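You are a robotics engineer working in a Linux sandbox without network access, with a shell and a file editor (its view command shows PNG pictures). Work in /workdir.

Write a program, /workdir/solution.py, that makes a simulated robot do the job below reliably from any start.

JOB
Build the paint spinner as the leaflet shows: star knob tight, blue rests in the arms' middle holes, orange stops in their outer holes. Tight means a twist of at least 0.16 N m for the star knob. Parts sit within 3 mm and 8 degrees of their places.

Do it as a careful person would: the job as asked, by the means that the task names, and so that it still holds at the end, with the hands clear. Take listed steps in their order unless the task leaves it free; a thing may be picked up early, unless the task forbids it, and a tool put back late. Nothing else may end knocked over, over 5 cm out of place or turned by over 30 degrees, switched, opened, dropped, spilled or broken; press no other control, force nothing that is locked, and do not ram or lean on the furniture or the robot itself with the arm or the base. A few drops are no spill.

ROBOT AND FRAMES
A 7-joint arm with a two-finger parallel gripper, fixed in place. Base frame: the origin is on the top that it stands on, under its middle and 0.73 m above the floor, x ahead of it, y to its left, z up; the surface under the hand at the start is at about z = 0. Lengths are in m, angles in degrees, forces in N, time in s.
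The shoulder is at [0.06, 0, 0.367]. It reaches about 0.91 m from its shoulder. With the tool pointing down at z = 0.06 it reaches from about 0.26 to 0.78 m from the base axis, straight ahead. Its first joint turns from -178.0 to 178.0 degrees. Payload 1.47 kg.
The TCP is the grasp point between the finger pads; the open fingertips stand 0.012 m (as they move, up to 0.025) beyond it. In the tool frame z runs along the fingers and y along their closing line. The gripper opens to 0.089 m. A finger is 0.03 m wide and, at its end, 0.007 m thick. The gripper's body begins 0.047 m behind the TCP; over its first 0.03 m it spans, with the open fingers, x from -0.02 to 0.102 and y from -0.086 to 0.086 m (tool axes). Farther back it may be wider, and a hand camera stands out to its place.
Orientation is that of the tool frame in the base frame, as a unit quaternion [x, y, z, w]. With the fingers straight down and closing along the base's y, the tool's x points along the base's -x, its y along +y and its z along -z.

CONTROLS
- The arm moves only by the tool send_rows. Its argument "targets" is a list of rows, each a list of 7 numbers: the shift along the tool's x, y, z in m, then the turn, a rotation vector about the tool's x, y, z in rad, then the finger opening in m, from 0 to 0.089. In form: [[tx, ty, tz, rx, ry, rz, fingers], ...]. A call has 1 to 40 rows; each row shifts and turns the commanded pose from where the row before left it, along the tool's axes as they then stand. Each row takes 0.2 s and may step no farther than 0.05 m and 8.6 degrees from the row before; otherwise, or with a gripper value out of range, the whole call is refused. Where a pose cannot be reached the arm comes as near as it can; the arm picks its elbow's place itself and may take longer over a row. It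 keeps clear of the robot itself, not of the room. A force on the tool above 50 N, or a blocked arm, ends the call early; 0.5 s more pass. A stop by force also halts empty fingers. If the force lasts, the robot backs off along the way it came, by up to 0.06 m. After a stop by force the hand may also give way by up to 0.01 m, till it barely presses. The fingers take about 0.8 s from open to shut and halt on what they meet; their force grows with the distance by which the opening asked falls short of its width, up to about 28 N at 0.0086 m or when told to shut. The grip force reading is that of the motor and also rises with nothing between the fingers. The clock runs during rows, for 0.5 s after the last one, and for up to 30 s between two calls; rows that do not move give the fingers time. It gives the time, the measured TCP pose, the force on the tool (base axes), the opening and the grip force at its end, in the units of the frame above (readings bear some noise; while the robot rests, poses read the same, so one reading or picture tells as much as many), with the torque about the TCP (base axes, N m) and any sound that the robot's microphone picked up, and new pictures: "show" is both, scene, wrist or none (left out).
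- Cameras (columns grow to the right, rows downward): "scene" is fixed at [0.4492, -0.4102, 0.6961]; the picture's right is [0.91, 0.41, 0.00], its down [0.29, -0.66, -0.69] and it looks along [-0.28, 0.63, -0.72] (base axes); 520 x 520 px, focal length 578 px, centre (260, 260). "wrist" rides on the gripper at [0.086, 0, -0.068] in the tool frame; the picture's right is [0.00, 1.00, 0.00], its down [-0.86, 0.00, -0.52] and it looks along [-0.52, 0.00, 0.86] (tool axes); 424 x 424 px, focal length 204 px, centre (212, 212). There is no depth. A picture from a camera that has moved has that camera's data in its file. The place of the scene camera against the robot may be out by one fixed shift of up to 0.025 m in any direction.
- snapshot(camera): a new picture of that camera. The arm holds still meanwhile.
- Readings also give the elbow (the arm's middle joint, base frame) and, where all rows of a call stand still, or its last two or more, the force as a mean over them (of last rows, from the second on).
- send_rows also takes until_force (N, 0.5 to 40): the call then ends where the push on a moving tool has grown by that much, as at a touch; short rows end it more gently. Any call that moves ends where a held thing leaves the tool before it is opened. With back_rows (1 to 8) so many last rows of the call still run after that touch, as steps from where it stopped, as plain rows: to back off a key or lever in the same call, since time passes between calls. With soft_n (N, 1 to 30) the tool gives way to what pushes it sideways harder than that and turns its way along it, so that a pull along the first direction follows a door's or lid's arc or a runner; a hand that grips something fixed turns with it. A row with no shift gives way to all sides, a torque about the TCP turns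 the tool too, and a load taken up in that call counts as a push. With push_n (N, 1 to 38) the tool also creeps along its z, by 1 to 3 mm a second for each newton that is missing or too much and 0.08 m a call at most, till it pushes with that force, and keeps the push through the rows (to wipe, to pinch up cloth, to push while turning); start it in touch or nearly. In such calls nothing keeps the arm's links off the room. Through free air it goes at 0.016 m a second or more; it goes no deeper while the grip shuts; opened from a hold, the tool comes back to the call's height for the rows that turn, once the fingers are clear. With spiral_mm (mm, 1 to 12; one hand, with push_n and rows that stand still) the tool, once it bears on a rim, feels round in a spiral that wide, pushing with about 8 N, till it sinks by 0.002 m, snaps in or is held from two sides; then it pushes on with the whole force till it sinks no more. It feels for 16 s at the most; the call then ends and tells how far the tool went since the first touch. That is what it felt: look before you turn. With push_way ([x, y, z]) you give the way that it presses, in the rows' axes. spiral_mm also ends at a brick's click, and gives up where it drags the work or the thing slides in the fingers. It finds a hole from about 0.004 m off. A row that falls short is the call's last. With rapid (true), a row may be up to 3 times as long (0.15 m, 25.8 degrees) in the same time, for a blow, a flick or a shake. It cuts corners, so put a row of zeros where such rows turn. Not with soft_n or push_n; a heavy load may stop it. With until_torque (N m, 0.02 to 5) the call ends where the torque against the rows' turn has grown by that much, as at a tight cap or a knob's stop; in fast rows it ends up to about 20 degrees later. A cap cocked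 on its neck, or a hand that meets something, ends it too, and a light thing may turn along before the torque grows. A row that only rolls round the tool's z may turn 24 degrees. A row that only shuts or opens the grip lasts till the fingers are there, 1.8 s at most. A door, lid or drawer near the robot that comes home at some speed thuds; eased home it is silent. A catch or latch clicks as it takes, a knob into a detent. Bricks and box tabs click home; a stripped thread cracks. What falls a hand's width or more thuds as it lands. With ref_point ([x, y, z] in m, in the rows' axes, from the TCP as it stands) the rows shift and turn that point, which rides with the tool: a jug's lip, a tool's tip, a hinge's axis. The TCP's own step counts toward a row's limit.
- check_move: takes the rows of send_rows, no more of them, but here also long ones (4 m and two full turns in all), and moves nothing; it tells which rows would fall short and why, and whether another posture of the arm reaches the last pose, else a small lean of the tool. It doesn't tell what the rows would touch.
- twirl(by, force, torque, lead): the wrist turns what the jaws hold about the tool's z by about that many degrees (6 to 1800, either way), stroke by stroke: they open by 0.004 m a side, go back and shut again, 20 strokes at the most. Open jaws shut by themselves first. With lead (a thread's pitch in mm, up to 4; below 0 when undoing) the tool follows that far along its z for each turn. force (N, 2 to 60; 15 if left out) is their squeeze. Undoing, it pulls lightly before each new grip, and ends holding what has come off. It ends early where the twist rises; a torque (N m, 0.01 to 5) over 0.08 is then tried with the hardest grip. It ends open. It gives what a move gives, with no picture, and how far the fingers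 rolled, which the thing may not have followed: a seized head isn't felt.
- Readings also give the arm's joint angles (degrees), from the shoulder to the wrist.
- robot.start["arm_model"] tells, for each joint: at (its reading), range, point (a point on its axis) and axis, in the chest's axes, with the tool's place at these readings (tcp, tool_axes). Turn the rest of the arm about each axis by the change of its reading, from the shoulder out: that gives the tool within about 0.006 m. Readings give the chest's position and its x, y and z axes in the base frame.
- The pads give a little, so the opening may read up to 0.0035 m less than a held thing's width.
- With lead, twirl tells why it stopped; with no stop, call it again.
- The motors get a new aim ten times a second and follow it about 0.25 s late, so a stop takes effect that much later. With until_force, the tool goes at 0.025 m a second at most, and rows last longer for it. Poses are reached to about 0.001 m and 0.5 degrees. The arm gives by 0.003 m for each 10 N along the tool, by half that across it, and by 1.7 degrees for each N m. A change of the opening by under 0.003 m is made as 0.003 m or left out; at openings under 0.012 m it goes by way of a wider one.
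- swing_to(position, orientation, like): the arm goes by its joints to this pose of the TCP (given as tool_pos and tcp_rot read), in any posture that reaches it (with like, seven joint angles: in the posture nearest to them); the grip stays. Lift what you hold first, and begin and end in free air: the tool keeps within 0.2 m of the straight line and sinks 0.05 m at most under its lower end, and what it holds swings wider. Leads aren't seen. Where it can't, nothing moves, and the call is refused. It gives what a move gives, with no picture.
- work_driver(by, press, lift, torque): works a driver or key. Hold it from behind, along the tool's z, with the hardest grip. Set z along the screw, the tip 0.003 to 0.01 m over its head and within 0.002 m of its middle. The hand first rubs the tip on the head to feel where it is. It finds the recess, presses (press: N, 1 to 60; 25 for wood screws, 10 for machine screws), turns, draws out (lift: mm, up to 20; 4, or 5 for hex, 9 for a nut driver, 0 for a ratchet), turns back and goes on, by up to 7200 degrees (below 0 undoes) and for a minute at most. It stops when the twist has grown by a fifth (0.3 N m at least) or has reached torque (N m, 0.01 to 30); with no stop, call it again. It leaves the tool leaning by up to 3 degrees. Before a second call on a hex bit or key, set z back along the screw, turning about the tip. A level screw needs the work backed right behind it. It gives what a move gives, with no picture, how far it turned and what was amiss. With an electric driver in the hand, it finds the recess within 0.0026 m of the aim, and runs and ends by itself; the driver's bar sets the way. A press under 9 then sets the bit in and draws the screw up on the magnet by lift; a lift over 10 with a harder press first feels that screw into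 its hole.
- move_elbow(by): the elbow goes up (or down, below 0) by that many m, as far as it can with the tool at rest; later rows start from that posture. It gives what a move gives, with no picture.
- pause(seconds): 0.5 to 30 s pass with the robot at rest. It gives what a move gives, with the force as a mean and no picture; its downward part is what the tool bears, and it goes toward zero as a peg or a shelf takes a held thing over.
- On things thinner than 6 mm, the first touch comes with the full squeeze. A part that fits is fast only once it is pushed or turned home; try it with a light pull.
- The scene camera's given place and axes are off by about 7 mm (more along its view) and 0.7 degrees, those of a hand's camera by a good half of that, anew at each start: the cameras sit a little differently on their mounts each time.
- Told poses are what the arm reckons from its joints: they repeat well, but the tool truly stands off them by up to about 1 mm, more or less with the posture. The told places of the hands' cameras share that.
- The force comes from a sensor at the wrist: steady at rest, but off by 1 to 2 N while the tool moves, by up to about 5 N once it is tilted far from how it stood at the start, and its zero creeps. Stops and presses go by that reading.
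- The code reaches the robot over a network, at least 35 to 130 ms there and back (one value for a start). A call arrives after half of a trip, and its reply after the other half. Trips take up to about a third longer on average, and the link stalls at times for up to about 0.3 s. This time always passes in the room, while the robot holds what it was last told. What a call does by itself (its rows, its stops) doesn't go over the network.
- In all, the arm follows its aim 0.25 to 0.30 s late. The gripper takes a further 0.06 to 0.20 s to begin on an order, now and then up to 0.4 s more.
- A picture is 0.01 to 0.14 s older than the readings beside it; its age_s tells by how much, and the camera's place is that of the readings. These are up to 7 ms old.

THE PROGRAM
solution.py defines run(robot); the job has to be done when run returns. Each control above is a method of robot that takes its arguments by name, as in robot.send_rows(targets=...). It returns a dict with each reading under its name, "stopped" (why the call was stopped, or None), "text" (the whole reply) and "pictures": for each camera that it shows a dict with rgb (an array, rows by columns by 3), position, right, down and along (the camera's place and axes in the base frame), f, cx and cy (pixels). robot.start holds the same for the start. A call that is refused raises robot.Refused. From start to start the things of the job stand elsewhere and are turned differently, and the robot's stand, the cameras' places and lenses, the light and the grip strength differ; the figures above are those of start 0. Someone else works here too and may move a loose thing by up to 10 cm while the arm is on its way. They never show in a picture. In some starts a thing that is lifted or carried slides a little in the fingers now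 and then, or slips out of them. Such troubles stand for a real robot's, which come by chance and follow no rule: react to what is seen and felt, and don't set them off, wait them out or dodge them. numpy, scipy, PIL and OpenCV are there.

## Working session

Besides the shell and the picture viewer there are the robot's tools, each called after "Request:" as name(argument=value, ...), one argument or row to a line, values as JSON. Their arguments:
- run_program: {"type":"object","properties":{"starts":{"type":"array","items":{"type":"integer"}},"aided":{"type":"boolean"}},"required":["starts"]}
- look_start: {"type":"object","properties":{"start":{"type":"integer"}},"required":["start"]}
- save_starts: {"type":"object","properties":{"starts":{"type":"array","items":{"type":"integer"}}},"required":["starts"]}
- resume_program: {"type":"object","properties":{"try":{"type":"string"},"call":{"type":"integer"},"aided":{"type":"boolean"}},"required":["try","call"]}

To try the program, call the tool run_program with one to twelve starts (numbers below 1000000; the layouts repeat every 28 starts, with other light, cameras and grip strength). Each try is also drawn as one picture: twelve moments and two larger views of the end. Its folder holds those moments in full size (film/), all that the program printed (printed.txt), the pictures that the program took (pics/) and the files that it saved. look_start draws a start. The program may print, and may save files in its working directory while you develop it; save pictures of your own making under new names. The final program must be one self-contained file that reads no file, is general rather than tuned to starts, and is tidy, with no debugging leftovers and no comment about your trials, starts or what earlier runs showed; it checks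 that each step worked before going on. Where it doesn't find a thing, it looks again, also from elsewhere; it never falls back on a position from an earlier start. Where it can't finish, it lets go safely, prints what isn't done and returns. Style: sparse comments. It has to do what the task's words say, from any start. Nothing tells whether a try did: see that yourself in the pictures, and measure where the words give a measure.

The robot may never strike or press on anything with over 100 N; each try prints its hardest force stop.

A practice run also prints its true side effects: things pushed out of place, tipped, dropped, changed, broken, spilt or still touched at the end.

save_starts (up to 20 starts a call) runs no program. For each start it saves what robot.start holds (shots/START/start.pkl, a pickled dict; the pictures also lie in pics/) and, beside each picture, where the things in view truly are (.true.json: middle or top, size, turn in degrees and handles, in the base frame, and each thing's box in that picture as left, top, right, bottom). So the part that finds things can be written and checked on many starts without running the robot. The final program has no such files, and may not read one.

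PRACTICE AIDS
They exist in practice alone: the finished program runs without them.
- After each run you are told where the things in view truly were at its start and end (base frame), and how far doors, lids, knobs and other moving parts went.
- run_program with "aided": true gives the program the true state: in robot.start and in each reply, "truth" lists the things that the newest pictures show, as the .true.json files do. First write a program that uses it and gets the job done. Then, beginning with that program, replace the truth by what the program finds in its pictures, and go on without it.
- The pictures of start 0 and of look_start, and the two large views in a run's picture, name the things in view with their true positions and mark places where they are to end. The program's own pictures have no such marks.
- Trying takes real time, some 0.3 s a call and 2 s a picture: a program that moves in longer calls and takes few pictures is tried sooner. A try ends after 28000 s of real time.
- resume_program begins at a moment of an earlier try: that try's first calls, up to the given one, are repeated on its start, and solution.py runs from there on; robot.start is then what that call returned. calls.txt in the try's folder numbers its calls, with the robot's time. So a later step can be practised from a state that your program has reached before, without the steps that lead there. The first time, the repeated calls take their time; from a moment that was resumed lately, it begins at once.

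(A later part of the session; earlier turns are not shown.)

View /workdir/runs/061_start149/film.png

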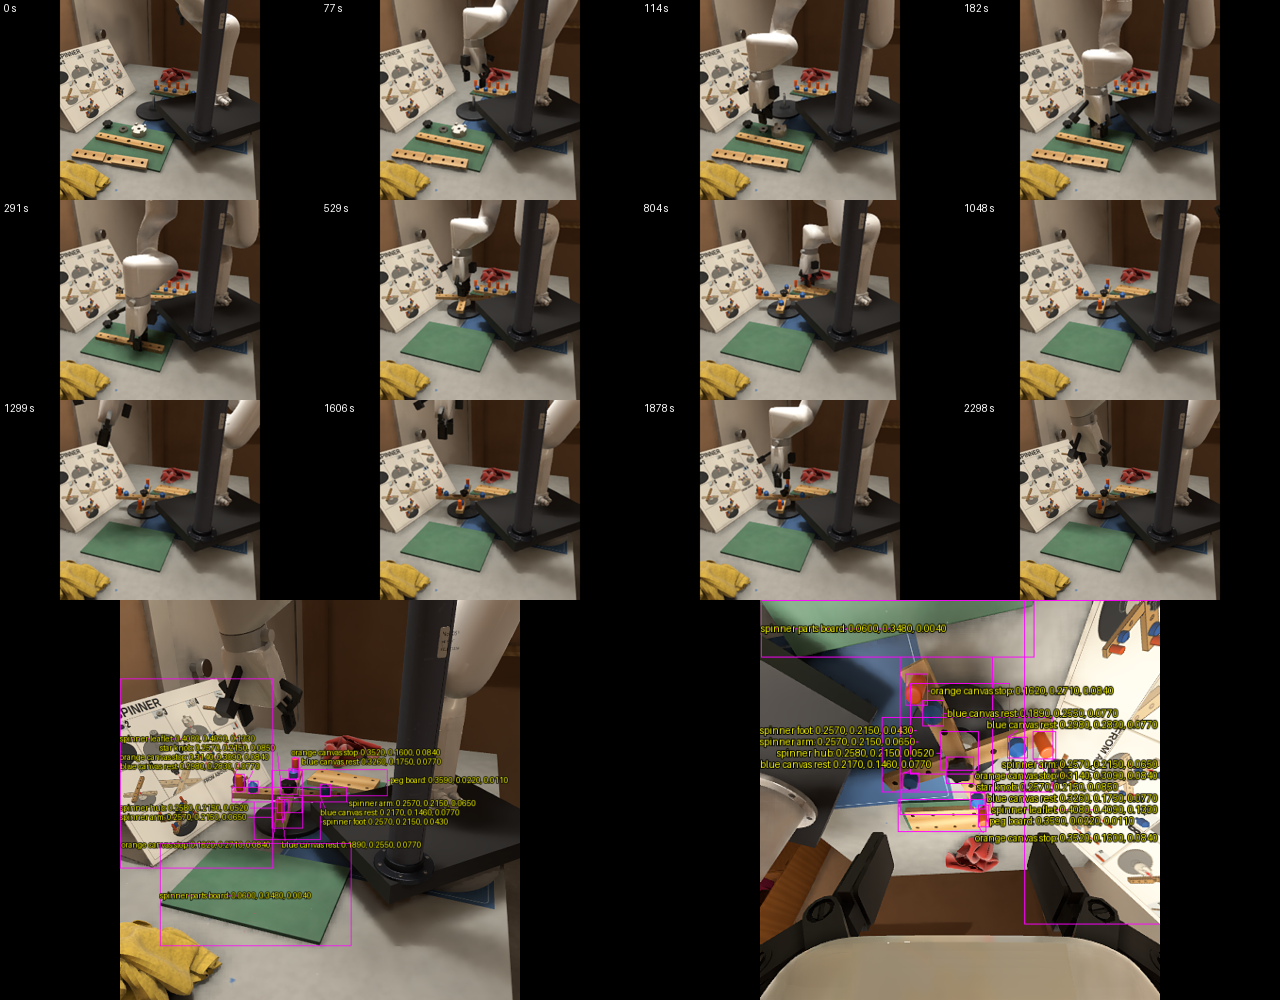

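```bash
cd /workdir && cmp solution.py solution_061.py && echo same && wc -l solution.py && ls runs | tail -15
```

```text
same
2210 solution.py
058_start138
059_start138
060_start138
061_start144
061_start145
061_start146
061_start147
061_start148
061_start149
061_start150
061_start151
061_start152
061_start153
061_start154
061_start155
```

```bash
cd /workdir && cat src/h_build.py
```

```text
# ---------------------------------------------------------------- building

ORDER = (BEARING, HUB, ARM, KNOB, REST, STOP)
PEG_HOLE = {REST: HOLES[1], STOP: HOLES[2]}
ARM_TOP, SEATED = 0.072, 0.0022
MOST_STEPS = 48


def entry_of(shape):
    """The height of a part's underside where it meets the stud or its hole."""
    return ARM_TOP if shape in PEG_HOLE else STUD_TOP


def holes_in(arm, shape):
    """The poses of a peg in the two holes that an arm has for it."""
    up = arm.T if arm.T[2, 2] > 0 else arm.T @ ARM_OVER
    return up @ SPINS[::12] @ pose((PEG_HOLE[shape], 0, ARM.height - PIN))


class Builder(Bench):
    def __init__(self, robot):
        super().__init__(robot)
        self.cross, self.width, self.retreat = 0.0, 0.0, None
        self.stocked = self.tight = False
        self.setbacks = (Trouble, robot.Refused, LookupError, ValueError)

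    def due(self):
        return next((shape for shape in ORDER if len(self.mounted(shape)) < STOCK[shape]), None)

    def notch_down(self):
        return bool(self.mounted(ARM))

    def seats(self, shape):
        """The poses in which the next part of a shape may be mounted, what it then rides on, and a cost for each."""
        centre = self.foot.T[:3, 3] + Z * SEAT[shape]
        if shape in PEG_HOLE:
            poses, bases = [], []
            for arm in self.mounted(ARM):
                for T in holes_in(arm, shape):
                    hole = T[:3, 3] + PIN * T[:3, 2]
                    if all(norm((peg.middle - hole)[:2]) > 0.012 for peg in self.mounted(shape)):
                        poses += list(pose((*hole[:2], centre[2]), Z * bearing_of(T[:3, 0])) @ SPINS[::2])
                        bases += [arm] * len(SPINS[::2])
            return np.array(poses), bases, np.resize(np.abs(SPINS[::2, 1, 0]), len(poses))
        if shape is ARM:
            hub, first = self.mounted(HUB)[0], self.mounted(ARM)
            poses = pose(centre, Z * bearing_of((first or [hub])[0].T[:3, 0])) @ SPINS[::6]
            poses = poses[1::2] @ ARM_OVER if first else poses
            return poses, [hub] * len(poses), np.zeros(len(poses))
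        poses = pose(centre, Z * self.cross) @ SPINS[::6 if shape is HUB else 1]
        return poses, [self.foot] * len(poses), np.zeros(len(poses))

    def seat_access(self, thing, grips, least=0.0012):
        shape = thing.shape
        places, _, costs = self.seats(shape)
        slack = 0.002 if shape in PEG_HOLE else 0
        rise = entry_of(shape) + 0.025 - SEAT[shape] - slack
        access = Access(WIDTH[shape], shifted(places, Z * slack), grips, self.room(thing), rise, costs, least)
        access.cost += 10 * ramp(-access.tools[..., 2, 0], 0.5, 0.9)
        if shape is KNOB:
            access.cost[:, (grips[:, 2, 2] > -np.cos(rad(5))) | (np.abs(grips[:, 0, 3]) > 0.0035)] = np.inf
        return access

    def on_spinner(self, thing):
        points, solids = carry(thing.T, thing.shape.points), solids_of(self.mounted(), thing) + self.foot.solids[2:]
        return any(solid.distance(points).min() < 0.004 for solid in solids)

    def pick_access(self, thing, grips, width=None, rise=0.02):
        if self.on_spinner(thing):
            rise = max(rise, entry_of(thing.shape) + 0.012 - thing.middle[2] + thing.shape.middle[2])
        places, costs = alike(thing.shape, thing.T), 0
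        if thing.shape is ARM:  # the closing fingers roll it into line
            rolls = np.repeat(rad([0, 8, -8, 16, -16]), 2)
            places = np.tile(places, (5, 1, 1)) @ pose(ARM.middle, np.outer(rolls, X)) @ pose(-ARM.middle)
            costs = 5 * np.abs(rolls)
        solids = [solid for solid in self.room(thing) if not (thing.cornered and solid in self.cloths)]
        access = Access(width or WIDTH[thing.shape], places, grips, solids, rise, costs)
        access.cost += np.random.default_rng(thing.tries).uniform(0, 3 * max(0, thing.tries - 1), access.cost.shape)
        return access

    def free_spots(self, thing):
        """A few roomy, level places among the things that stand on the table, or on the parts board."""
        long, boards = thing.shape is ARM, self.all(PARTS_BOARD)
        along, steps = np.linspace(-0.105, 0.105, 8) if long else [0], np.arange(-40, 41) * 0.016
        x, y, yaw = grid(steps, steps, rad(np.arange(0, 180, 15) if long else [0]))
        centre = (boards or [self.foot])[0].T
        frame = pose(centre[:3, 3] * (1, 1, 0), Z * bearing_of(centre[:3, 0]))
        spots = frame @ pose(np.c_[x, y, 0 * x], np.outer(yaw, Z))
        ground = [carry(t.T, t.shape.points) for t in self.things if t.shape in GROUNDED]
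        ground += [[solid.T[:3, 3]] for solid in STAND[1:2] + self.leaflet[:1]]
        for side in ConvexHull(np.concatenate(ground)[:, :2]).equations:
            outmost = spots[:, :2, 3] @ side[:2] + np.abs(spots[:, :2, 0] @ side[:2]) * along[-1]
            spots = spots[outmost + side[2] < -0.025]
        lines, solids = carry(spots, np.outer(along, X)), STAND + self.room(thing, *boards)
        gaps = np.min([solid.distance(lines + Z * z).min(1) for solid in solids for z in (0.01, 0.06)], 0)
        for board in solids_of(boards):
            beyond = (np.abs(board.local(lines)) - board.half)[..., :2].max(-1)
            on_it = beyond.max(1) < 0
            spots[on_it, 2, 3] = PARTS_BOARD.height
            gaps = np.minimum(gaps, np.where(on_it, 0.025 - beyond.max(1), beyond.min(1)))
        merit = np.minimum(gaps, 0.09) - 0.25 * np.abs(norm(spots[:, :3, 3] - SHOULDER) - 0.45) - (gaps < 0.033)
        chosen = []
        while len(chosen) < (12 if long else 3) and merit.max(initial=-1) > -0.5:
            chosen.append(spots[merit.argmax()])
            merit[norm(lines - lines[merit.argmax()]).max(1) < (0.035 if long else 0.09)] = -1
        return chosen

    def resting_places(self, thing):
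        """Groups of alike poses in which a thing may be put down, and a cost for each group."""
        shape = thing.shape
        ways = [(np.eye(4), 3 * (shape in PEG_HOLE))]
        if shape is ARM:  # held across its thickness, it is let go leaning and falls flat
            ways = [(spin(X, rad(side + lean)), 4 * (bool(side) != self.notch_down()))
                    for side in (0, 180) for lean in (0, 55, -55)]
        elif shape is not BEARING:
            tilts = (75, 100) if shape is KNOB else (90,)
            ways += [(turn @ spin(Y, rad(tilt)), 0) for turn in SPINS[::3] for tilt in tilts]
        if thing is self.held and shape is not ARM:  # failing all else, with the tool straight down
            ways += [(turn @ spin(X, np.pi) @ pose(turn=turn_of(self.grip)), 15) for turn in SPINS[::3]]
        groups = []
        for spot, (way, cost) in itertools.product(self.free_spots(thing), ways):
            T = way @ pose(-shape.middle)
            poses = alike(shape, spot @ shifted(T, -Z * carry(T, shape.points)[:, 2].min()))
            groups.append((poses[::1 if shape in (HUB, ARM) else 2 if way[2, 2] > 0.5 else 12], cost))
        return groups

    def rest_access(self, thing, groups, grips, least=0.0012):
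        if not groups:
            raise Trouble(f"no room to put the {thing.shape.name} down")
        places, costs = zip(*[(T, cost) for poses, cost in groups for T in poses])
        width = self.width if self.held else WIDTH[thing.shape]
        return Access(width, shifted(np.array(places), Z * 0.002), grips, self.room(thing), 0.025, costs, least)

    def approach(self, access, choose):
        """Travels to the start of the cheapest way in that the arm can follow; returns its (place, grip)."""
        for _ in range(8):
            grip = choose()
            if grip is None:
                break
            i = access.best(grip)
            if not self.held:
                self.arm.fingers(access.opening[i])
            if self.arm.travel(access.q[i]) and self.arm.can_follow([access.above(i), access.tools[i]]):
                return i
            access.cost[norm(access.q - access.q[i]) < 0.15] = np.inf
        return None

    def leave(self, rise):
        self.retreat, (lifted, away) = None, way_out(self.arm.T, rise)
        self.arm.go(lifted, 0.008)
        if self.held and self.held.shape is ARM and (shift := self.way_aside()).any():
            self.arm.go(shifted(lifted, shift), 0.008)
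            away = shifted(away, shift)
        self.arm.go(away)

    def way_aside(self):
        """The shortest level shift that takes the load out from under whatever overhangs it."""
        far, way = np.c_[[0, 0], grid((0.025, 0.05, 0.08, 0.12), rad(np.arange(0, 360, 30)))]
        shifts = far[:, None] * heading(way)
        path = np.r_[np.linspace(0 * shifts, shifts, 6), np.linspace(shifts, shifts + 0.1 * Z, 8)]
        spheres = np.r_[finger_balls(self.width), hand_balls(self.width), self.arm.load]
        gaps = clearance(carry_balls(pose(path.reshape(-1, 3)) @ self.arm.T, spheres), STAND + self.room(), 0.005)
        return shifts[np.argmax(gaps.reshape(len(path), -1).min(0) - 0.03 * far)]

    def grasp(self, thing, access, choose):
        """Closes the fingers on a thing; returns the chosen (place, grip)."""
        i = self.approach(access, choose)
        if i is None:
            raise Trouble(f"no way to take the {thing.shape.name}")
        before = thing.T
        self.confirm(thing)
        change = thing.T @ inverse(before)
        tool = change @ access.tools[i]
        self.retreat = way_out(tool, access.rise)[0]
        if self.arm.feel(self.retreat, 0.005, 8) or self.arm.feel(shifted(tool, Z * 0.004), 0.004, 6):
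            raise Trouble(f"the fingers met something on their way to the {thing.shape.name}")
        self.arm.settle(shifted(tool, Z * 0.004), 0.0006)
        if self.arm.feel(tool, 0.002, 5):
            self.arm.line(shifted(self.arm.T, Z * 0.001))
        self.arm.fingers(0)
        if not min(access.width, WIDTH[thing.shape]) - 0.0045 < self.arm.opening < access.width + 0.0045:
            self.arm.fingers(access.opening[i])
            raise Trouble(f"the fingers missed the {thing.shape.name}")
        drift = (inverse(self.arm.T) @ tool)[:3, 3] * (1, 0, 1)
        self.grip = pose(drift) @ inverse(access.tools[i]) @ access.places[i[0]]
        return i

    def pick(self, thing, access, choose):
        _, grip = self.grasp(thing, access, choose)
        if thing.shape is KNOB and norm(thing.T[:3, 3] - self.foot.T[:3, 3] - Z * (SEAT[KNOB] + 0.005)) < 0.008:
            self.unscrew()
        self.held, self.width, self.arm.load = thing, self.arm.opening, carry_balls(self.grip, thing.shape.balls)
        thing.cornered = 0
        self.leave(access.rise)
        return grip

    def release(self, rise):
        thing, self.held = self.held, None
        thing.T, self.arm.load = self.arm.T @ self.grip, self.arm.load[:0]
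        self.arm.fingers(max(self.arm.order, self.arm.opening + 0.008, WIDTH[thing.shape] + 0.008))
        self.leave(rise)

    def holding(self):
        """Whether the thing that was picked is still between the fingers; if not, it is looked for anew."""
        if self.held and self.arm.opening < 0.4 * self.width:
            self.held, self.arm.load, self.stocked = None, self.arm.load[:0], False
        return bool(self.held)

    def measure_grip(self, view):
        """Fits the held thing's pose in the hand, allowing for its having slid or swung."""
        if not self.holding():
            raise Moved("the part slipped out of the fingers")
        shape, blockers, tool = self.held.shape, self.blockers(self.held), view.tool
        pad = pose(Z * (fingertip(self.arm.opening) - 0.006))
        turns = rad([0, 15, 30, 45] if shape is KNOB else [0])
        pitches = rad([0, -8, 8, -18, 18, -32, 32])
        x, z, pitch, turn = grid((0, -0.005, 0.005), (0, -0.004, 0.004, 0.009), pitches, turns)
        slipped = tool @ pad @ pose(np.c_[x, 0 * x, z], np.outer(pitch, Y)) @ inverse(pad) @ self.grip @ spin(Z, turn)
        belief = stiffness((0.0015, 0.0008, 0.0012), (0.004, 0.04, 0.004) if shape is ARM else (0.03, 0.04, 0.04), tool)
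        poses = refine(shape, slipped, [view], blockers, belief, (5, 4, 3, 2, 2))
        scores = judge(shape, poses, [view], blockers)[0]
        best = np.argmax(scores - 0.08 * np.any([x, z, pitch], 0))
        if scores[best] > 0.18:
            self.grip, self.held.T = inverse(tool) @ poses[best] @ spin(Z, -turn[best]), poses[best]
            self.arm.load = carry_balls(self.grip, shape.balls)

    def put_down(self, groups):
        """Sets the held thing down; where it meets something too high up, another place is tried."""
        access = self.rest_access(self.held, groups, self.grip[None], -0.001)
        for tries_left in (2, 1, 0):
            i = self.approach(access, lambda: cheapest(0, access))
            if i is None:
                raise Trouble(f"no way to put the {self.held.shape.name} down")
            tool, self.retreat = access.tools[i], access.above(i)
            if not self.arm.feel(self.retreat, 0.005, 4) and not self.arm.feel(shifted(tool, Z * 0.005), 0.003, 3):
                self.arm.feel(shifted(tool, -Z * 0.006), 0.001, 2)
            access.cost[norm(access.tools[..., :3, 3] - tool[:3, 3]) < 0.03] = np.inf
            if self.arm.miss(tool) < 0.02 or not tries_left or cheapest(0, access) is None:
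                break
            self.back_off()
        self.release(access.rise)

    def regrasp(self, thing, grips, costs, pick, seat):
        """Puts a thing down in the pose from which the fewest and easiest grips lead to its seat."""
        groups = self.resting_places(thing)
        rest = self.rest_access(thing, groups, grips)
        for end in (pick, seat, rest):
            end.check(np.flatnonzero(~end.checked))
        ends = np.cumsum([len(poses) for poses, _ in groups])
        there = np.array([cost.min(0) for cost in np.split(rest.cost, ends[:-1])])
        onward = (there + costs + seat.cost.min(0)).min(1)
        for _ in range(2):
            onward = np.minimum(onward, 5 + (there + costs + (there + onward[:, None]).min(0)).min(1))
        options = there + onward[:, None]
        grip = self.pick(thing, pick, lambda: cheapest(costs + options.min(0), pick))
        self.measure_grip(self.view())
        self.put_down([(poses, cost) for (poses, _), cost in zip(groups, options[:, grip]) if np.isfinite(cost)])

    def bring_out(self, thing, groups):
        """Takes a thing by any grip that has room, and puts it down in one of the groups of poses."""
        ways = [(costs, self.pick_access(thing, grips, width, rise)) for rise in (0.02, LOW_RISE)
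                for grips, costs, width in spare_holds(thing.shape, alike(thing.shape, thing.T)[0]) if len(grips)]
        ways = [way for way in ways if cheapest(*way) is not None]
        thing.cornered += 1
        if not ways:
            if thing.cornered > 3:
                self.refute(thing)
            raise Trouble(f"no way to take the {thing.shape.name}")
        costs, pick = ways[(thing.cornered - 1) // 2 % len(ways)]
< truncated lines 270-390 >
...elf.arm.twirl(720, torque=0.25)
            if stopped and "no room" not in stopped:
                return "rose to the torque" in stopped
        return False

    def unscrew(self):
        self.tight = False
        for _ in range(6):
            if "come off" in self.arm.twirl(-720, force=28):
                return self.arm.fingers(0)
        raise Trouble("the star knob does not come off")

    def find_on_seat(self, thing, seat, views, turns=(0,)):
        """Measures how far a part's underside is above its place; None if the part is not there at all."""
        shape, blockers = thing.shape, self.blockers(thing)
        rises = np.arange(0, entry_of(shape) - SEAT[shape] + 0.003, 0.0045 if shape is ARM else 0.003)
        rise, turn = grid(rises, rad(range(0, 60, 12) if shape is KNOB else turns))
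        starts = nudged(shape, seat, np.outer(rise, np.eye(6)[2]) + np.outer(turn, np.eye(6)[5]))
        belief = stiffness((0.0008, 0.0008, 0.0015), (0.02, 0.02, 0.1))
        poses = refine(shape, starts, views, blockers, belief, (4, 3, 2, 2))
        scores, merits = judge(shape, poses, views, blockers)
        best = np.argmax(np.where(merits > merits.max() - 40, scores - 0.05 * (rise > 0), -1))
        if scores[best] <= 0.28:
            return None
        rivals = refine(shape, upturned(shape, poses[best]), views, blockers, belief, (3, 2, 2))
        gains = judge(shape, rivals, views, blockers)[1] - merits[best]
        upside_down = shape is not BEARING and gains.max() > 8 + 0.05 * abs(merits[best])
        thing.T = rivals[gains.argmax()] if upside_down else poses[best]
        return thing.T[2, 3] - seat[2, 3]

    def seat_of(self, thing, base):
        """Where a part that was let go over its base belongs, as the base now stands."""
        shape = thing.shape
        if shape in PEG_HOLE:
            return min(holes_in(base, shape), key=lambda T: norm(T[:3, 3] - thing.middle))
        T = levelled(shape, thing.T)
        return shifted(T, self.foot.T[:3, 3] + Z * SEAT[shape] + shape.middle - carry(T, shape.middle[None])[0])

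    def sits(self, thing, base, views):
        height = self.find_on_seat(thing, self.seat_of(thing, base), views)
        return height is not None and abs(height) < SEATED

    def mount_part(self, thing):
        shape = thing.shape
        self.fetch(thing)
        for along, across in ((0, 0), (0, 0), (1, 0), (-1, 0), (0, 1), (0, -1)):
            i = self.hover()
            seats, bases, _ = self.seats(shape)
            side = unit(self.arm.T[:3, 1] * (1, 1, 0))
            if self.lower(seats[i], 0.0018 * (along * np.cross(side, Z) + across * side)):
                break
            self.back_off()
        else:
            raise Trouble(f"the {shape.name} does not go in")
        if shape is KNOB:
            self.tight = self.tighten()
        self.release(entry_of(shape) + 0.02 - SEAT[shape])
        if shape is KNOB and not self.tight:
            raise Moved("the star knob does not come tight")
        views = [self.view()] if shape in PEG_HOLE else []
        if not (views and self.follow_spinner(views, 0.0015) and self.sits(thing, bases[i], views)):
            if not self.sits(thing, bases[i], self.measure_spinner(thing)):
                raise Moved(f"the {shape.name} does not sit in its place")
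        thing.base = bases[i]

    def spinner_gaps(self, frames):
        """The room that the finished spinner, and the hand over it, would have in each pose."""
        spoke = np.r_[balls((0.03, 0, 0.066), (0.112, 0, 0.066), 0.017, 5),
                      [[0.11, 0, 0.105, 0.02], [0.1, 0, 0.15, 0.03]]]
        ring = carry_balls(SPINS[::2], np.array([[0.09, 0, 0.19, 0.03]])).reshape(-1, 4)
        outline = np.r_[carry_balls(SPINS[::6], spoke).reshape(-1, 4), ring]
        return clearance(carry_balls(frames, outline), STAND + self.leaflet + self.cloths, 0.04)

    def sites(self, part):
        """Shifts of the foot, each with its best turn of the cross, best first."""
        here, rotor = self.foot.T[:3, 3] * (1, 1, 0), self.mounted(ARM) or self.mounted(HUB)
        lengths = np.r_[np.arange(0.016, 0.05, 0.0075), np.arange(0.06, 0.17, 0.015)]
        far, way = np.c_[[0, 0], grid(lengths, rad(np.arange(0, 360, 15)))]
        shifts = far[:, None] * heading(way)
        loose = [thing for thing in self.things if thing is not self.foot and not thing.base]
        path = np.array([balls(here + Z * 0.005, here + shift + Z * 0.005, FOOT.radius, 6) for shift in shifts])
        obstacles = solids_of(loose) + self.cloths + self.leaflet + STAND[1:2]
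        gaps = np.array([clearance(path, [solid]) for solid in obstacles])
        squeeze = (np.minimum(0.008, gaps[:, :1]) - gaps).max(0)
        effort = 4 + 20 * far + 300 * np.maximum(squeeze, 0) + 6 * (norm(here + shifts - self.foot.home[:3, 3]) > 0.048)
        effort = np.where(squeeze > 0.006, np.inf, effort * (far > 0))

        turns = np.outer((1, -1), rad(np.arange(0, 46, 5)))
        yaws = turns + (bearing_of(rotor[0].T[:3, 0]) if rotor else 0)
        frames = pose((here + shifts)[:, None, None], yaws[..., None] * Z)
        gaps = self.spinner_gaps(frames.reshape(-1, 4, 4)).reshape(frames.shape[:3])
        cost = 40 * ramp(gaps, 0.004, -0.02) + 9 * ramp(gaps, 0.018, 0.002) ** 2 + ramp(gaps, 0.04, 0)
        cost += effort[:, None, None] + 3 * bool(rotor) * (turns != 0)
        if self.mounted(ARM):
            cost[np.minimum.accumulate(gaps, -1) < np.minimum(gaps[..., :1], 0) - 0.002] = np.inf
        tips = carry(frames, HOLES[2] * SPINS[::6, :3, 0])
        reach = norm(tips - SHOULDER)
        cost += 8 * ramp(reach.min(-1), 0.24, 0.1) ** 2 + 10 * ramp(reach.max(-1), 0.68, 0.78)
        for thing in loose:
            if thing.sure and thing.shape in (KNOB, REST, STOP):
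                cost += 4 * ramp(norm((tips - thing.middle)[..., :2]).min(-1), 0.07, 0.02) ** 2
        rides = norm((part.middle - here)[:2]) < FOOT.radius
        on_cross = carry(inverse(frames[:1] if rides else frames), part.middle[None])[..., 0, :2]
        aside, along = np.abs(on_cross).min(-1), np.abs(on_cross).max(-1)
        cost += 50 * part.cornered * ramp(np.hypot(aside, np.maximum(along - ARM_REACH, 0)), 0.11, 0)
        options = [(row.min(), shift, turns.flat[row.argmin()]) for shift, row in zip(shifts, cost)]
        options.append((cost[0, 0, 0], shifts[0], 0))
        return [option[1:] for option in sorted(options, key=lambda option: option[0])]

    def make_room(self, part):
        """Slides the foot and turns the rotor if the arms, or the hand at a part, would lack room."""
        self.foot.tries += 1
        for attempt in range(5 * bool(self.foot.tries % 3)):
            for shift, turn in self.sites(part):
                if not shift.any() and not (turn and self.mounted(HUB)):
                    self.cross, self.foot.tries = turn, 0
                    return
                if not attempt or (self.slide_foot(shift) if shift.any() else self.turn_rotor(turn)):
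                    break
            self.measure_spinner()

    def take_hold(self, thing, width, grips, costs, riders, change, rise):
        """Grasps a piece of the spinner, if a grip has room both before and after a change of its pose."""
        solids = self.room(self.foot, *self.mounted())
        ends = [Access(width, (T @ thing.T)[None], grips, solids + [solid.moved(T) for solid in riders], rise)
                for T in (np.eye(4), change)]
        return cheapest(costs, *ends) is not None and bool(self.grasp(thing, ends[0], lambda: cheapest(costs, *ends)))

    def slide_foot(self, shift):
        """Drags the foot by its spindle; tells whether there was a grip for that."""
        foot = self.foot
        top = max([0.04] + [SEAT[thing.shape] + thing.shape.height for thing in self.mounted(BEARING, HUB, ARM)])
        width, band = 0.012 if top < 0.06 else 0.009, (top, STUD_TOP)
        if self.mounted(KNOB):
            width, band = WIDTH[KNOB], (0.086, 0.095)
        azimuths = bearing_of(shift) + rad([45, 90, 135, -45, -90, -135])
        grips, costs = round_holds(width, band, (band[0] + 0.008, band[1] - 0.005), azimuths)
        costs, grips = costs + 3 * np.abs(grips[:, 0, :3] @ unit(shift)), grips @ pose(-foot.T[:3, 3]) @ foot.T
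        riders, rise = solids_of(self.mounted(), *self.mounted(KNOB)) + foot.solids[:2], STUD_TOP + 0.02 - band[0]
        if not self.take_hold(foot, width, grips, costs, riders, pose(shift), rise):
            return False
        start = self.arm.T
        lift, stretch = (13, 0.2) if self.arm.opening > 0.01 else (4, 0.025)  # the pads creep up the short stud
        relief = {"push_n": lift, "push_way": start[2, :3].tolist()}
        self.arm.send([[0, 0, 0, 0, 0, 0, 0]] * 4, **relief)
        self.arm.feel(shifted(self.arm.T, unit(shift) * min(norm(shift), stretch)), 0.002, 35, **relief)
        self.arm.fingers(width + 0.018)
        self.move(foot, shifted(foot.T, (self.arm.T - start)[:3, 3] * (1, 1, 0)))
        self.leave(rise)
        return True

    def turn_rotor(self, angle):
        """Turns the rotor by an arm or by the hub; tells whether there was a grip for that."""
        hub, centre = self.mounted(HUB)[0], self.foot.T[:3, 3]
        arc = pose(centre, np.outer(np.linspace(0, angle, 9)[1:], Z)) @ pose(-centre)
        for thing in (self.mounted(ARM) or [hub])[::-1]:
            grips, costs = holds_on(thing.shape)
            grips = np.concatenate([grips @ turn for turn in alike(thing.shape, np.eye(4))])
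            riders = solids_of([self.foot, *self.mounted()], thing)
            if self.take_hold(thing, WIDTH[thing.shape], grips, np.resize(costs, len(grips)), riders, arc[-1], 0.05):
                start = self.arm.T
                self.arm.send(self.arm.rows_through(arc @ start), until_force=12)
                self.arm.fingers(WIDTH[thing.shape] + 0.008)
                self.move(hub, pose(centre, Z * turn_of(self.arm.T @ inverse(start))[2]) @ pose(-centre) @ hub.T)
                self.leave(0.05)
                return True
        return False

    def back_off(self):
        """Leaves a tight place the way that the hand came."""
        if self.retreat is not None:
            self.leave(max(0, self.retreat[2, 3] - self.arm.T[2, 3]))

    def recover(self):
        """Ends with the hand empty and in free air."""
        self.back_off()
        self.arm.note(self.robot.pause(seconds=1))
        if self.holding():
            self.put_down(self.resting_places(self.held))

    def next_part(self, shape):
        loose = [thing for thing in self.all(shape) if not thing.base]
        if not loose:
            raise Moved(f"no loose {shape.name} is to be seen")

        def rank(thing):
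            wrong_way = shape is ARM and (thing.T[2, 2] < 0) != self.notch_down()
            return (thing.tries + 2.5 * wrong_way + 0.5 * (not thing.sure) - 6 * self.on_spinner(thing),
                    round(thing.T[2, 2], 1), -norm(thing.middle - self.foot.middle))

        return min(loose, key=rank)

    def inspect(self):
        """Looks the spinner over from all sides to see what is on it."""
        views = self.measure_spinner()
        views += self.look_round(self.foot, 2, 0.24, views)
        self.follow_spinner(views, 0.0015)
        if self.mounted(KNOB):
            self.count_pegs(views)
        else:
            self.check_spindle(views)

    def count_pegs(self, views):
        for shape, arm in itertools.product(PEG_HOLE, self.mounted(ARM)):
            for T in holes_in(arm, shape):
                peg = Thing(shape, T)
                there = [thing for thing in self.all(shape) if norm(thing.middle - peg.middle) < 0.016]
                self.things = [thing for thing in self.things if thing not in there]
                height = self.find_on_seat(peg, T, views)
                if height is not None and (there or abs(height) < SEATED):
                    peg.base, there = arm if abs(height) < SEATED else None, [peg]
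                elif self.bears_out(peg, T, views, 0.25) is not None:
                    there = [thing for thing in there if not thing.base]
                self.things += there

    def check_spindle(self, views):
        """Sees whether the part that is due has got onto the spindle, and whether it sits."""
        shape = self.due()
        seats, bases, _ = self.seats(shape)
        part = Thing(shape, seats[0])
        self.things = [thing for thing in self.things
                       if thing.base or thing.shape is not shape or norm((thing.middle - part.middle)[:2]) > 0.012]
        turns = {HUB: range(0, 90, 15), ARM: range(-60, 61, 6) if self.mounted(ARM) else range(0, 180, 6)}
        height = self.find_on_seat(part, part.T, views, turns.get(shape, [0]))
        if height is not None:
            part.base = bases[0] if abs(height) < SEATED and (shape is not KNOB or self.tight) else None
            self.things.append(part)

    def take_stock(self):
        """Looks the table over, and finds all that is not where it was known to be."""
        if not self.surveys:
            self.arm.line(shifted(self.arm.T, Z * max(0, 0.37 - self.arm.T[2, 3])))
        views = self.survey()
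        if self.calibrated:
            self.forget_moved(views)
            self.inspect()
        else:
            self.learn_room(views)
        self.find_things(STOCK, views)
        self.stocked = True

    def step(self):
        """Does the next thing that is due; tells whether the job is done."""
        if not self.stocked:
            self.take_stock()
        shape = self.due()
        if shape is None:
            self.inspect()
            return self.due() is None
        thing = self.next_part(shape)
        if thing.cornered or not (shape is KNOB or self.on_spinner(thing)):
            self.make_room(thing)
        thing.tries += 1
        self.mount_part(thing)
        return False

    def build(self):
        for _ in range(MOST_STEPS):
            try:
                if self.held or self.retreat is not None:
                    self.recover()
                if self.step():
                    break
            except self.setbacks as setback:
                print(f"Trying again: {setback}")
                self.stocked &= type(setback) is Trouble or isinstance(setback, self.robot.Refused)
        self.finish()

    def finish(self):
        try:
            self.recover()
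        except self.setbacks:
            self.arm.feel(shifted(self.arm.T, -Z * self.arm.T[2, 3]), 0.003, 3)
            self.arm.fingers(self.arm.opening + 0.01)
        self.arm.line(shifted(self.arm.T, Z * max(0, 0.25 - self.arm.T[2, 3])))
        missing = [f"{STOCK[shape] - len(self.mounted(shape))} {shape.name}" for shape in ORDER
                   if len(self.mounted(shape)) < STOCK[shape]]
        print(f"Not mounted: {', '.join(missing)}." if missing else "The paint spinner is built.")


def run(robot):
    Builder(robot).build()
```

```bash
cd /workdir && ls runs/061_start149 && sed -n 368,386p runs/061_start149/calls.txt | cut -c1-260 && echo ---- && sed -n 48,64p runs/061_start152/calls.txt | cut -c1-260 && cat runs/061_start152/printed.txt && cat runs/061_start147/printed.txt
```

```text
calls.txt
film
film.png
pics
printed.txt
solution.py
368 696.2 s send_rows
369 698.5 s swing_to
370 698.6 s check_move
371 698.7 s snapshot
372 701.2 s send_rows
373 702.6 s send_rows
374 703.4 s send_rows
375 704.2 s send_rows
376 705.3 s send_rows
377 706.5 s send_rows
378 707.7 s send_rows
379 708.8 s send_rows
380 709.6 s swing_to
381 711.2 s pause
382 713.5 s swing_to
383 715.2 s send_rows
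384 715.3 s snapshot
385 718.1 s swing_to
386 720.1 s swing_to
----
48 103.9 s snapshot
49 106.4 s send_rows
50 110.2 s send_rows
51 111.1 s send_rows
52 112.1 s send_rows
53 113.4 s send_rows
54 114.8 s send_rows
55 116.1 s send_rows
56 117.8 s send_rows
57 120.3 s send_rows
58 121.5 s send_rows
59 123.0 s swing_to
60 123.1 s snapshot
61 125.2 s swing_to
62 125.3 s snapshot
63 126.6 s send_rows
64 127.7 s swing_to
The paint spinner is built.
Trying again: the arm stopped on its way: stopped in row 2: the held thing left the tool; the commanded pose is now the measured one
The paint spinner is built.
```

```bash
cd /workdir && cat src/b_robot.py
```

```text
# ---------------------------------------------------------------- the robot's own shape

JOINT_POINTS = np.array([[0.06, 0, 0.367], [0.06, 0, 0.367], [0.06, 0, 0.66], [0.1125, 0, 0.66],
                         [0.035, 0, 1.0025], [0.035, 0, 1.0025], [-0.041, 0, 1.0995]])
JOINT_AXES = (2, 1, 2, 1, 2, 1, 2)
JOINT_LOW = rad([-170, -112, -170, 30, -170, -90, -168])
JOINT_HIGH = rad([170, 114, 170, 179.5, 170, 125, 168])
FLANGE_TO_TCP = pose((0, 0, 0.1498), Z * np.pi)
SHOULDER = JOINT_POINTS[0] * (1, 1, 0)
LINKS = {2: balls((0, 0, -0.1), (0.045, 0, 0), 0.056, 3),
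         4: np.r_[balls((0, 0, -0.27), (0, 0, -0.07), 0.052, 5), [[0, 0, 0, 0.058]]],
         6: balls((0, 0, -0.11), (0, 0, 0), 0.042, 4)}
PLATE = box((-0.132, -0.13, 0.064), (0.149, 0.222, 0.101))
STAND = [PLATE, cylinder(0.135, 0, 0.07), cylinder(0.064, 0.1, 0.42, x=0.06), cylinder(0.03, 0.1, 1.2, -0.092, 0.17)]
TABLE = box((-2, -2, -1), (2, 2, 0))
CAMERA = pose((0.0865, 0, -0.0678), Y * rad(-31.1)) @ spin(Z, np.pi / 2)
OPEN = 0.088


def fingertip(opening):
    """How far the fingertips stand beyond the TCP; they swing forward as they close."""
    return np.sqrt(0.055 ** 2 - (opening / 2 - 0.009) ** 2) - 0.030


def finger_balls(opening):
    tip, parts = fingertip(opening), []
    for side in (-1, 1):
        for back, radius in ((0.0015, 0.0015), (0.0035, 0.0035), (0.011, 0.004), (0.021, 0.006), (0.033, 0.007)):
            y, x = side * (opening / 2 + max(radius, 0.003)), 0.0155 - radius
            parts.append(balls((-x, y, tip - back), (x, y, tip - back), radius, 4 if back < 0.02 else 3))
    return np.concatenate(parts)


def hand_balls(opening):
    tip = fingertip(opening)
    parts = [balls((0, 0, -0.125), (0, 0, -0.1), (0.045, 0.036), 2),
             balls((-0.042, 0, -0.125), (-0.042, 0, -0.105), 0.02, 2),
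             balls((0.05, 0, -0.125), (0.07, 0, -0.1), 0.012, 2), [[0.09, 0, -0.077, 0.025]]]
    for side in (-1, 1):
        parts += [balls((0, side * 0.029, -0.105), (0, side * 0.029, -0.072), (0.03, 0.026), 2),
                  balls((0, side * (opening / 2 + 0.012), tip - 0.046), (0, side * (opening / 2 + 0.027), tip - 0.064),
                        (0.012, 0.015), 2),
                  [[0, side * (opening / 4 + 0.042), tip - 0.085, 0.013]]]
    return np.concatenate(parts)


def hand_solids(opening):
    tip, solids = fingertip(opening), [box((-0.024, -0.056, -0.15), (0.024, 0.056, -0.047))]
    segments = ((0.0155, 0.008, 0, 0.02), (0.0155, 0.014, 0.012, 0.042), (0.014, 0.04, 0.04, 0.08))
    for side in (-1, 1):
        for wide, thick, ahead, behind in segments:
            low, high = sorted((side * opening / 2, side * (opening / 2 + thick)))
            solids.append(box((-wide, low, tip - behind), (wide, high, tip - ahead)))
    return solids


def link_frames(q):
    """Frames of the seven links for postures (n, 7)."""
    frames, T = [], np.eye(4)
    cos, sin = np.cos(q), np.sin(q)
    for i, axis in enumerate(JOINT_AXES):
        step = np.tile(np.eye(4), (len(q), 1, 1))
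        a, b = (0, 1) if axis == 2 else (2, 0)
        step[:, a, a] = step[:, b, b] = cos[:, i]
        step[:, b, a], step[:, a, b] = sin[:, i], -sin[:, i]
        step[:, :3, 3] = JOINT_POINTS[i] - (JOINT_POINTS[i - 1] if i else 0)
        T = T @ step
        frames.append(T)
    return frames


def tool_pose(q):
    return link_frames(q)[-1] @ FLANGE_TO_TCP


def link_balls(q):
    frames = link_frames(q)
    return np.concatenate([carry_balls(frames[i], spheres) for i, spheres in LINKS.items()], 1)


def postures(goals, seed=None):
    """Elbow-up postures for tool poses (n, 4, 4), and whether each is reached."""
    if seed is None:
        swing = bearing_of(goals[:, :3, 3] - 0.25 * goals[:, :3, 2] - SHOULDER)
        q = np.tile([0, 0.2, 0, 2.3, 0, 0.7, 0], (len(goals), 1))
        q[:, 0] = swing
        q[:, 6] = wrap(swing - bearing_of(goals[:, :3, 1]) - np.pi / 2)
    else:
        q = np.array(np.broadcast_to(seed, (len(goals), 7)))
    rounds = 30 if seed is None else 12
    for k in range(rounds):
        frames = link_frames(q)
        T = frames[-1] @ FLANGE_TO_TCP
        miss = np.c_[goals[:, :3, 3] - T[:, :3, 3], 0.3 * turn_of(goals @ np.swapaxes(T, 1, 2))]
        axes = np.stack([f[:, :3, a] for f, a in zip(frames, JOINT_AXES)], 1)
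        levers = T[:, None, :3, 3] - np.stack([f[:, :3, 3] for f in frames], 1)
        Jt = np.concatenate([np.cross(axes, levers), 0.3 * axes], 2)
        J = np.swapaxes(Jt, 1, 2)
        pull = -q * (0, 0, 0.5, 0, 0.15, 0, 0) * (seed is None and k < rounds - 5)
        rest = miss[..., None] - J @ pull[..., None]
        step = pull + (Jt @ np.linalg.solve(J @ Jt + 1e-4 * np.eye(6), rest))[..., 0]
        q += step * np.minimum(1, 0.4 / (np.abs(step).max(1, keepdims=True) + 1e-9))
        if seed is None:
            q[:, 6] = wrap(q[:, 6])
        q[:, :6] = np.clip(q[:, :6], JOINT_LOW[:6], JOINT_HIGH[:6])
    return q, (norm(miss) < 5e-4) & (np.abs(q[:, 6]) < JOINT_HIGH[6])


def strain(q):
    """A cost that grows toward the joints' ends and with a twisted elbow or wrist."""
    near = np.maximum(0, 1 - np.minimum(q - JOINT_LOW, JOINT_HIGH - q) / rad([20, 20, 20, 6, 20, 20, 45]))
    return (near ** 2).sum(-1) + q ** 2 @ (0, 0, 0.4, 0, 0.15, 0, 0.03)


def pointing_down(at, azimuth, lean=0.0):
    """Tool poses with the camera toward the azimuth; a positive lean lifts the camera's side."""
    return pose(at, np.asarray(azimuth, float)[..., None] * Z) @ spin(X, np.pi) @ spin(Y, lean)


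# ---------------------------------------------------------------- moving

class Arm:
    """Moves the robot; `room` is a function that lists the solids to keep clear of."""

    def __init__(self, robot, room):
        self.robot, self.room = robot, room
        self.order = OPEN
        self.load = np.zeros((0, 4))
        self.note(robot.start)

    def note(self, reply):
        self.reply = reply
        self.T = pose(reply["tool_pos"], Rotation.from_quat(reply["tcp_rot"]).as_rotvec())
        self.q = rad(reply["joint angles"])
        self.opening = reply["width"]
        return reply

    def rows_to(self, goal, start=None, stride=0.045):
        start = self.T if start is None else start
        shift, turn = goal[:3, 3] - start[:3, 3], turn_of(inverse(start) @ goal)
        count = int(max(1, np.ceil(norm(shift) / stride), np.ceil(norm(turn) / rad(8))))
        return [[*((start @ pose(turn=turn * i / count))[:3, :3].T @ shift / count).tolist(),
                 *(turn / count).tolist(), self.order] for i in range(count)]

    def send(self, rows, **options):
        return self.note(self.robot.send_rows(targets=rows, **options))

    def line(self, goal, stride=0.045, **options):
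        """A straight move; returns why it stopped early, or None."""
        return self.send(self.rows_to(goal, stride=stride)[:40], **options)["stopped"]

    def miss(self, goal):
        return norm(goal[:3, 3] - self.T[:3, 3]) + 0.03 * norm(turn_of(inverse(self.T) @ goal))

    def rows_through(self, goals):
        return [row for start, goal in zip([self.T, *goals], goals) for row in self.rows_to(goal, start)][:40]

    def can_follow(self, goals):
        return "would fall short" not in self.robot.check_move(targets=self.rows_through(goals))["text"]

    def fingers(self, opening):
        self.order = float(np.clip(opening, 0, OPEN))
        self.send([[0, 0, 0, 0, 0, 0, self.order]])

    def gaps(self, q, opening=None, load=None, solids=None):
        """Least gap of arm, hand and load to the room, for each posture."""
        opening = self.opening if opening is None else opening
        solids = STAND + [TABLE] + (self.room() if solids is None else solids)
        hand = np.concatenate([finger_balls(opening), hand_balls(opening), self.load if load is None else load])
        return np.minimum(clearance(carry_balls(tool_pose(q), hand), solids), clearance(link_balls(q), solids))

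    def free_way(self, a, b, margin):
        count = int(np.abs(b - a).max() / rad(2.5)) + 2
        gaps = self.gaps(np.linspace(a, b, count))
        ramp = np.linspace(0, 0.003 * count, count)
        return np.all(gaps >= np.minimum(margin, np.minimum(gaps[0] + ramp, gaps[-1] + ramp[::-1])) - 0.002)

    def route(self, goal, margin, refused=()):
        """The shortest chain of clear joint moves to the goal that has no leg like a refused one."""
        nodes = [self.q, goal]
        for q in (self.q, goal):
            T = tool_pose(q[None])[0]
            inward = unit((SHOULDER - T[:3, 3]) * (1, 1, 0))
            ways = np.array([Z * 0.05, Z * 0.12, Z * 0.22, Z * 0.12 + inward * 0.1, -T[:3, 2] * 0.08])
            above, reached = postures(shifted(np.tile(T, (len(ways), 1, 1)), ways), q)
            nodes += list(above[reached]) + [np.r_[q[0], rad([-18, 0, 125, 0, 74]), q[6]]]
        queue, done = [(0.0, [0])], set()
        while queue:
            cost, path = heapq.heappop(queue)
            if path[-1] in done or (len(path) > 1 and not self.free_way(nodes[path[-2]], nodes[path[-1]], margin)):
                continue
            if path[-1] == 1:
                return [nodes[i] for i in path[1:]]
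            done.add(path[-1])
            for i in set(range(len(nodes))) - done:
                leg = np.array([nodes[path[-1]], nodes[i]])
                if all(norm(leg - other).sum() > 0.4 * norm(other[1] - other[0]) for other in refused):
                    heapq.heappush(queue, (cost + 0.5 + norm(leg[1] - leg[0]), path + [i]))
        return None

    def swing(self, goal):
        """One joint move; tells whether the robot took it."""
        for q in np.linspace(self.q, goal, int(abs(goal - self.q)[0] / rad(100)) + 2)[1:]:
            T = tool_pose(q[None])[0]
            try:
                self.note(self.robot.swing_to(position=T[:3, 3].tolist(), like=np.degrees(q).tolist(),
                                              orientation=Rotation.from_matrix(T[:3, :3]).as_quat().tolist()))
            except self.robot.Refused:
                return False
            if self.reply["stopped"] or self.miss(T) > 0.01:
                raise Moved(f"the arm stopped on its way: {self.reply['stopped']}")
        return True

    def trace(self, goal):
        """Takes the tool along a joint move's way by rows; tells whether it arrived."""
        way = tool_pose(np.linspace(self.q, goal, int(np.abs(goal - self.q).sum() / rad(8)) + 2)[1:])
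        for stretch in np.split(way, np.arange(13, len(way), 13)):
            if not self.can_follow(stretch):
                return False
            if self.send(self.rows_through(stretch))["stopped"]:
                raise Moved(f"the arm stopped on its way: {self.reply['stopped']}")
        return self.miss(way[-1]) < 0.01

    def travel(self, goal):
        """Goes to a posture through free air; tells whether there was a way."""
        refused = []
        while len(refused) < 4 and (route := self.route(goal, 0.025, refused) or self.route(goal, 0.012, refused)):
            barred = next((q for q in route if not self.swing(q)), None)
            if barred is None:
                return True
            refused.append(np.array([self.q, barred]))
            if self.trace(barred) and barred is goal:
                return True
        return False

    def go(self, goal, stride=0.03):
        """A short straight move through free air that must arrive."""
        for _ in range(2):
            stopped = self.line(goal, stride)
            if stopped:
                raise Trouble(f"the arm stopped on its way: {stopped}")
            if self.miss(goal) < 0.008:
                return
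        raise Trouble("the arm fell short")

    def settle(self, goal, within):
        for _ in range(4):
            if norm(goal[:3, 3] - self.T[:3, 3]) > within:
                self.go(goal)

    def twirl(self, by, **options):
        """Starts with the last joint off its middle, so that the strokes keep away from its ends."""
        self.line(self.T @ spin(Z, np.sign(by) * rad(45) - self.q[6]))
        reply = self.note(self.robot.twirl(by=by, lead=np.sign(by) * 1.25, **options))
        self.order = min(self.opening, OPEN)
        return reply["stopped"] or ""

    def feel(self, goal, stride, force, **options):
        """A slow straight move that ends at a touch; tells whether it touched."""
        for _ in range(int(norm(goal[:3, 3] - self.T[:3, 3]) / (36 * stride))):
            part = shifted(self.T, unit(goal[:3, 3] - self.T[:3, 3]) * 36 * stride)
            if self.line(part, stride, until_force=force, **options):
                return True
        return bool(self.line(goal, stride, until_force=force, **options))
```

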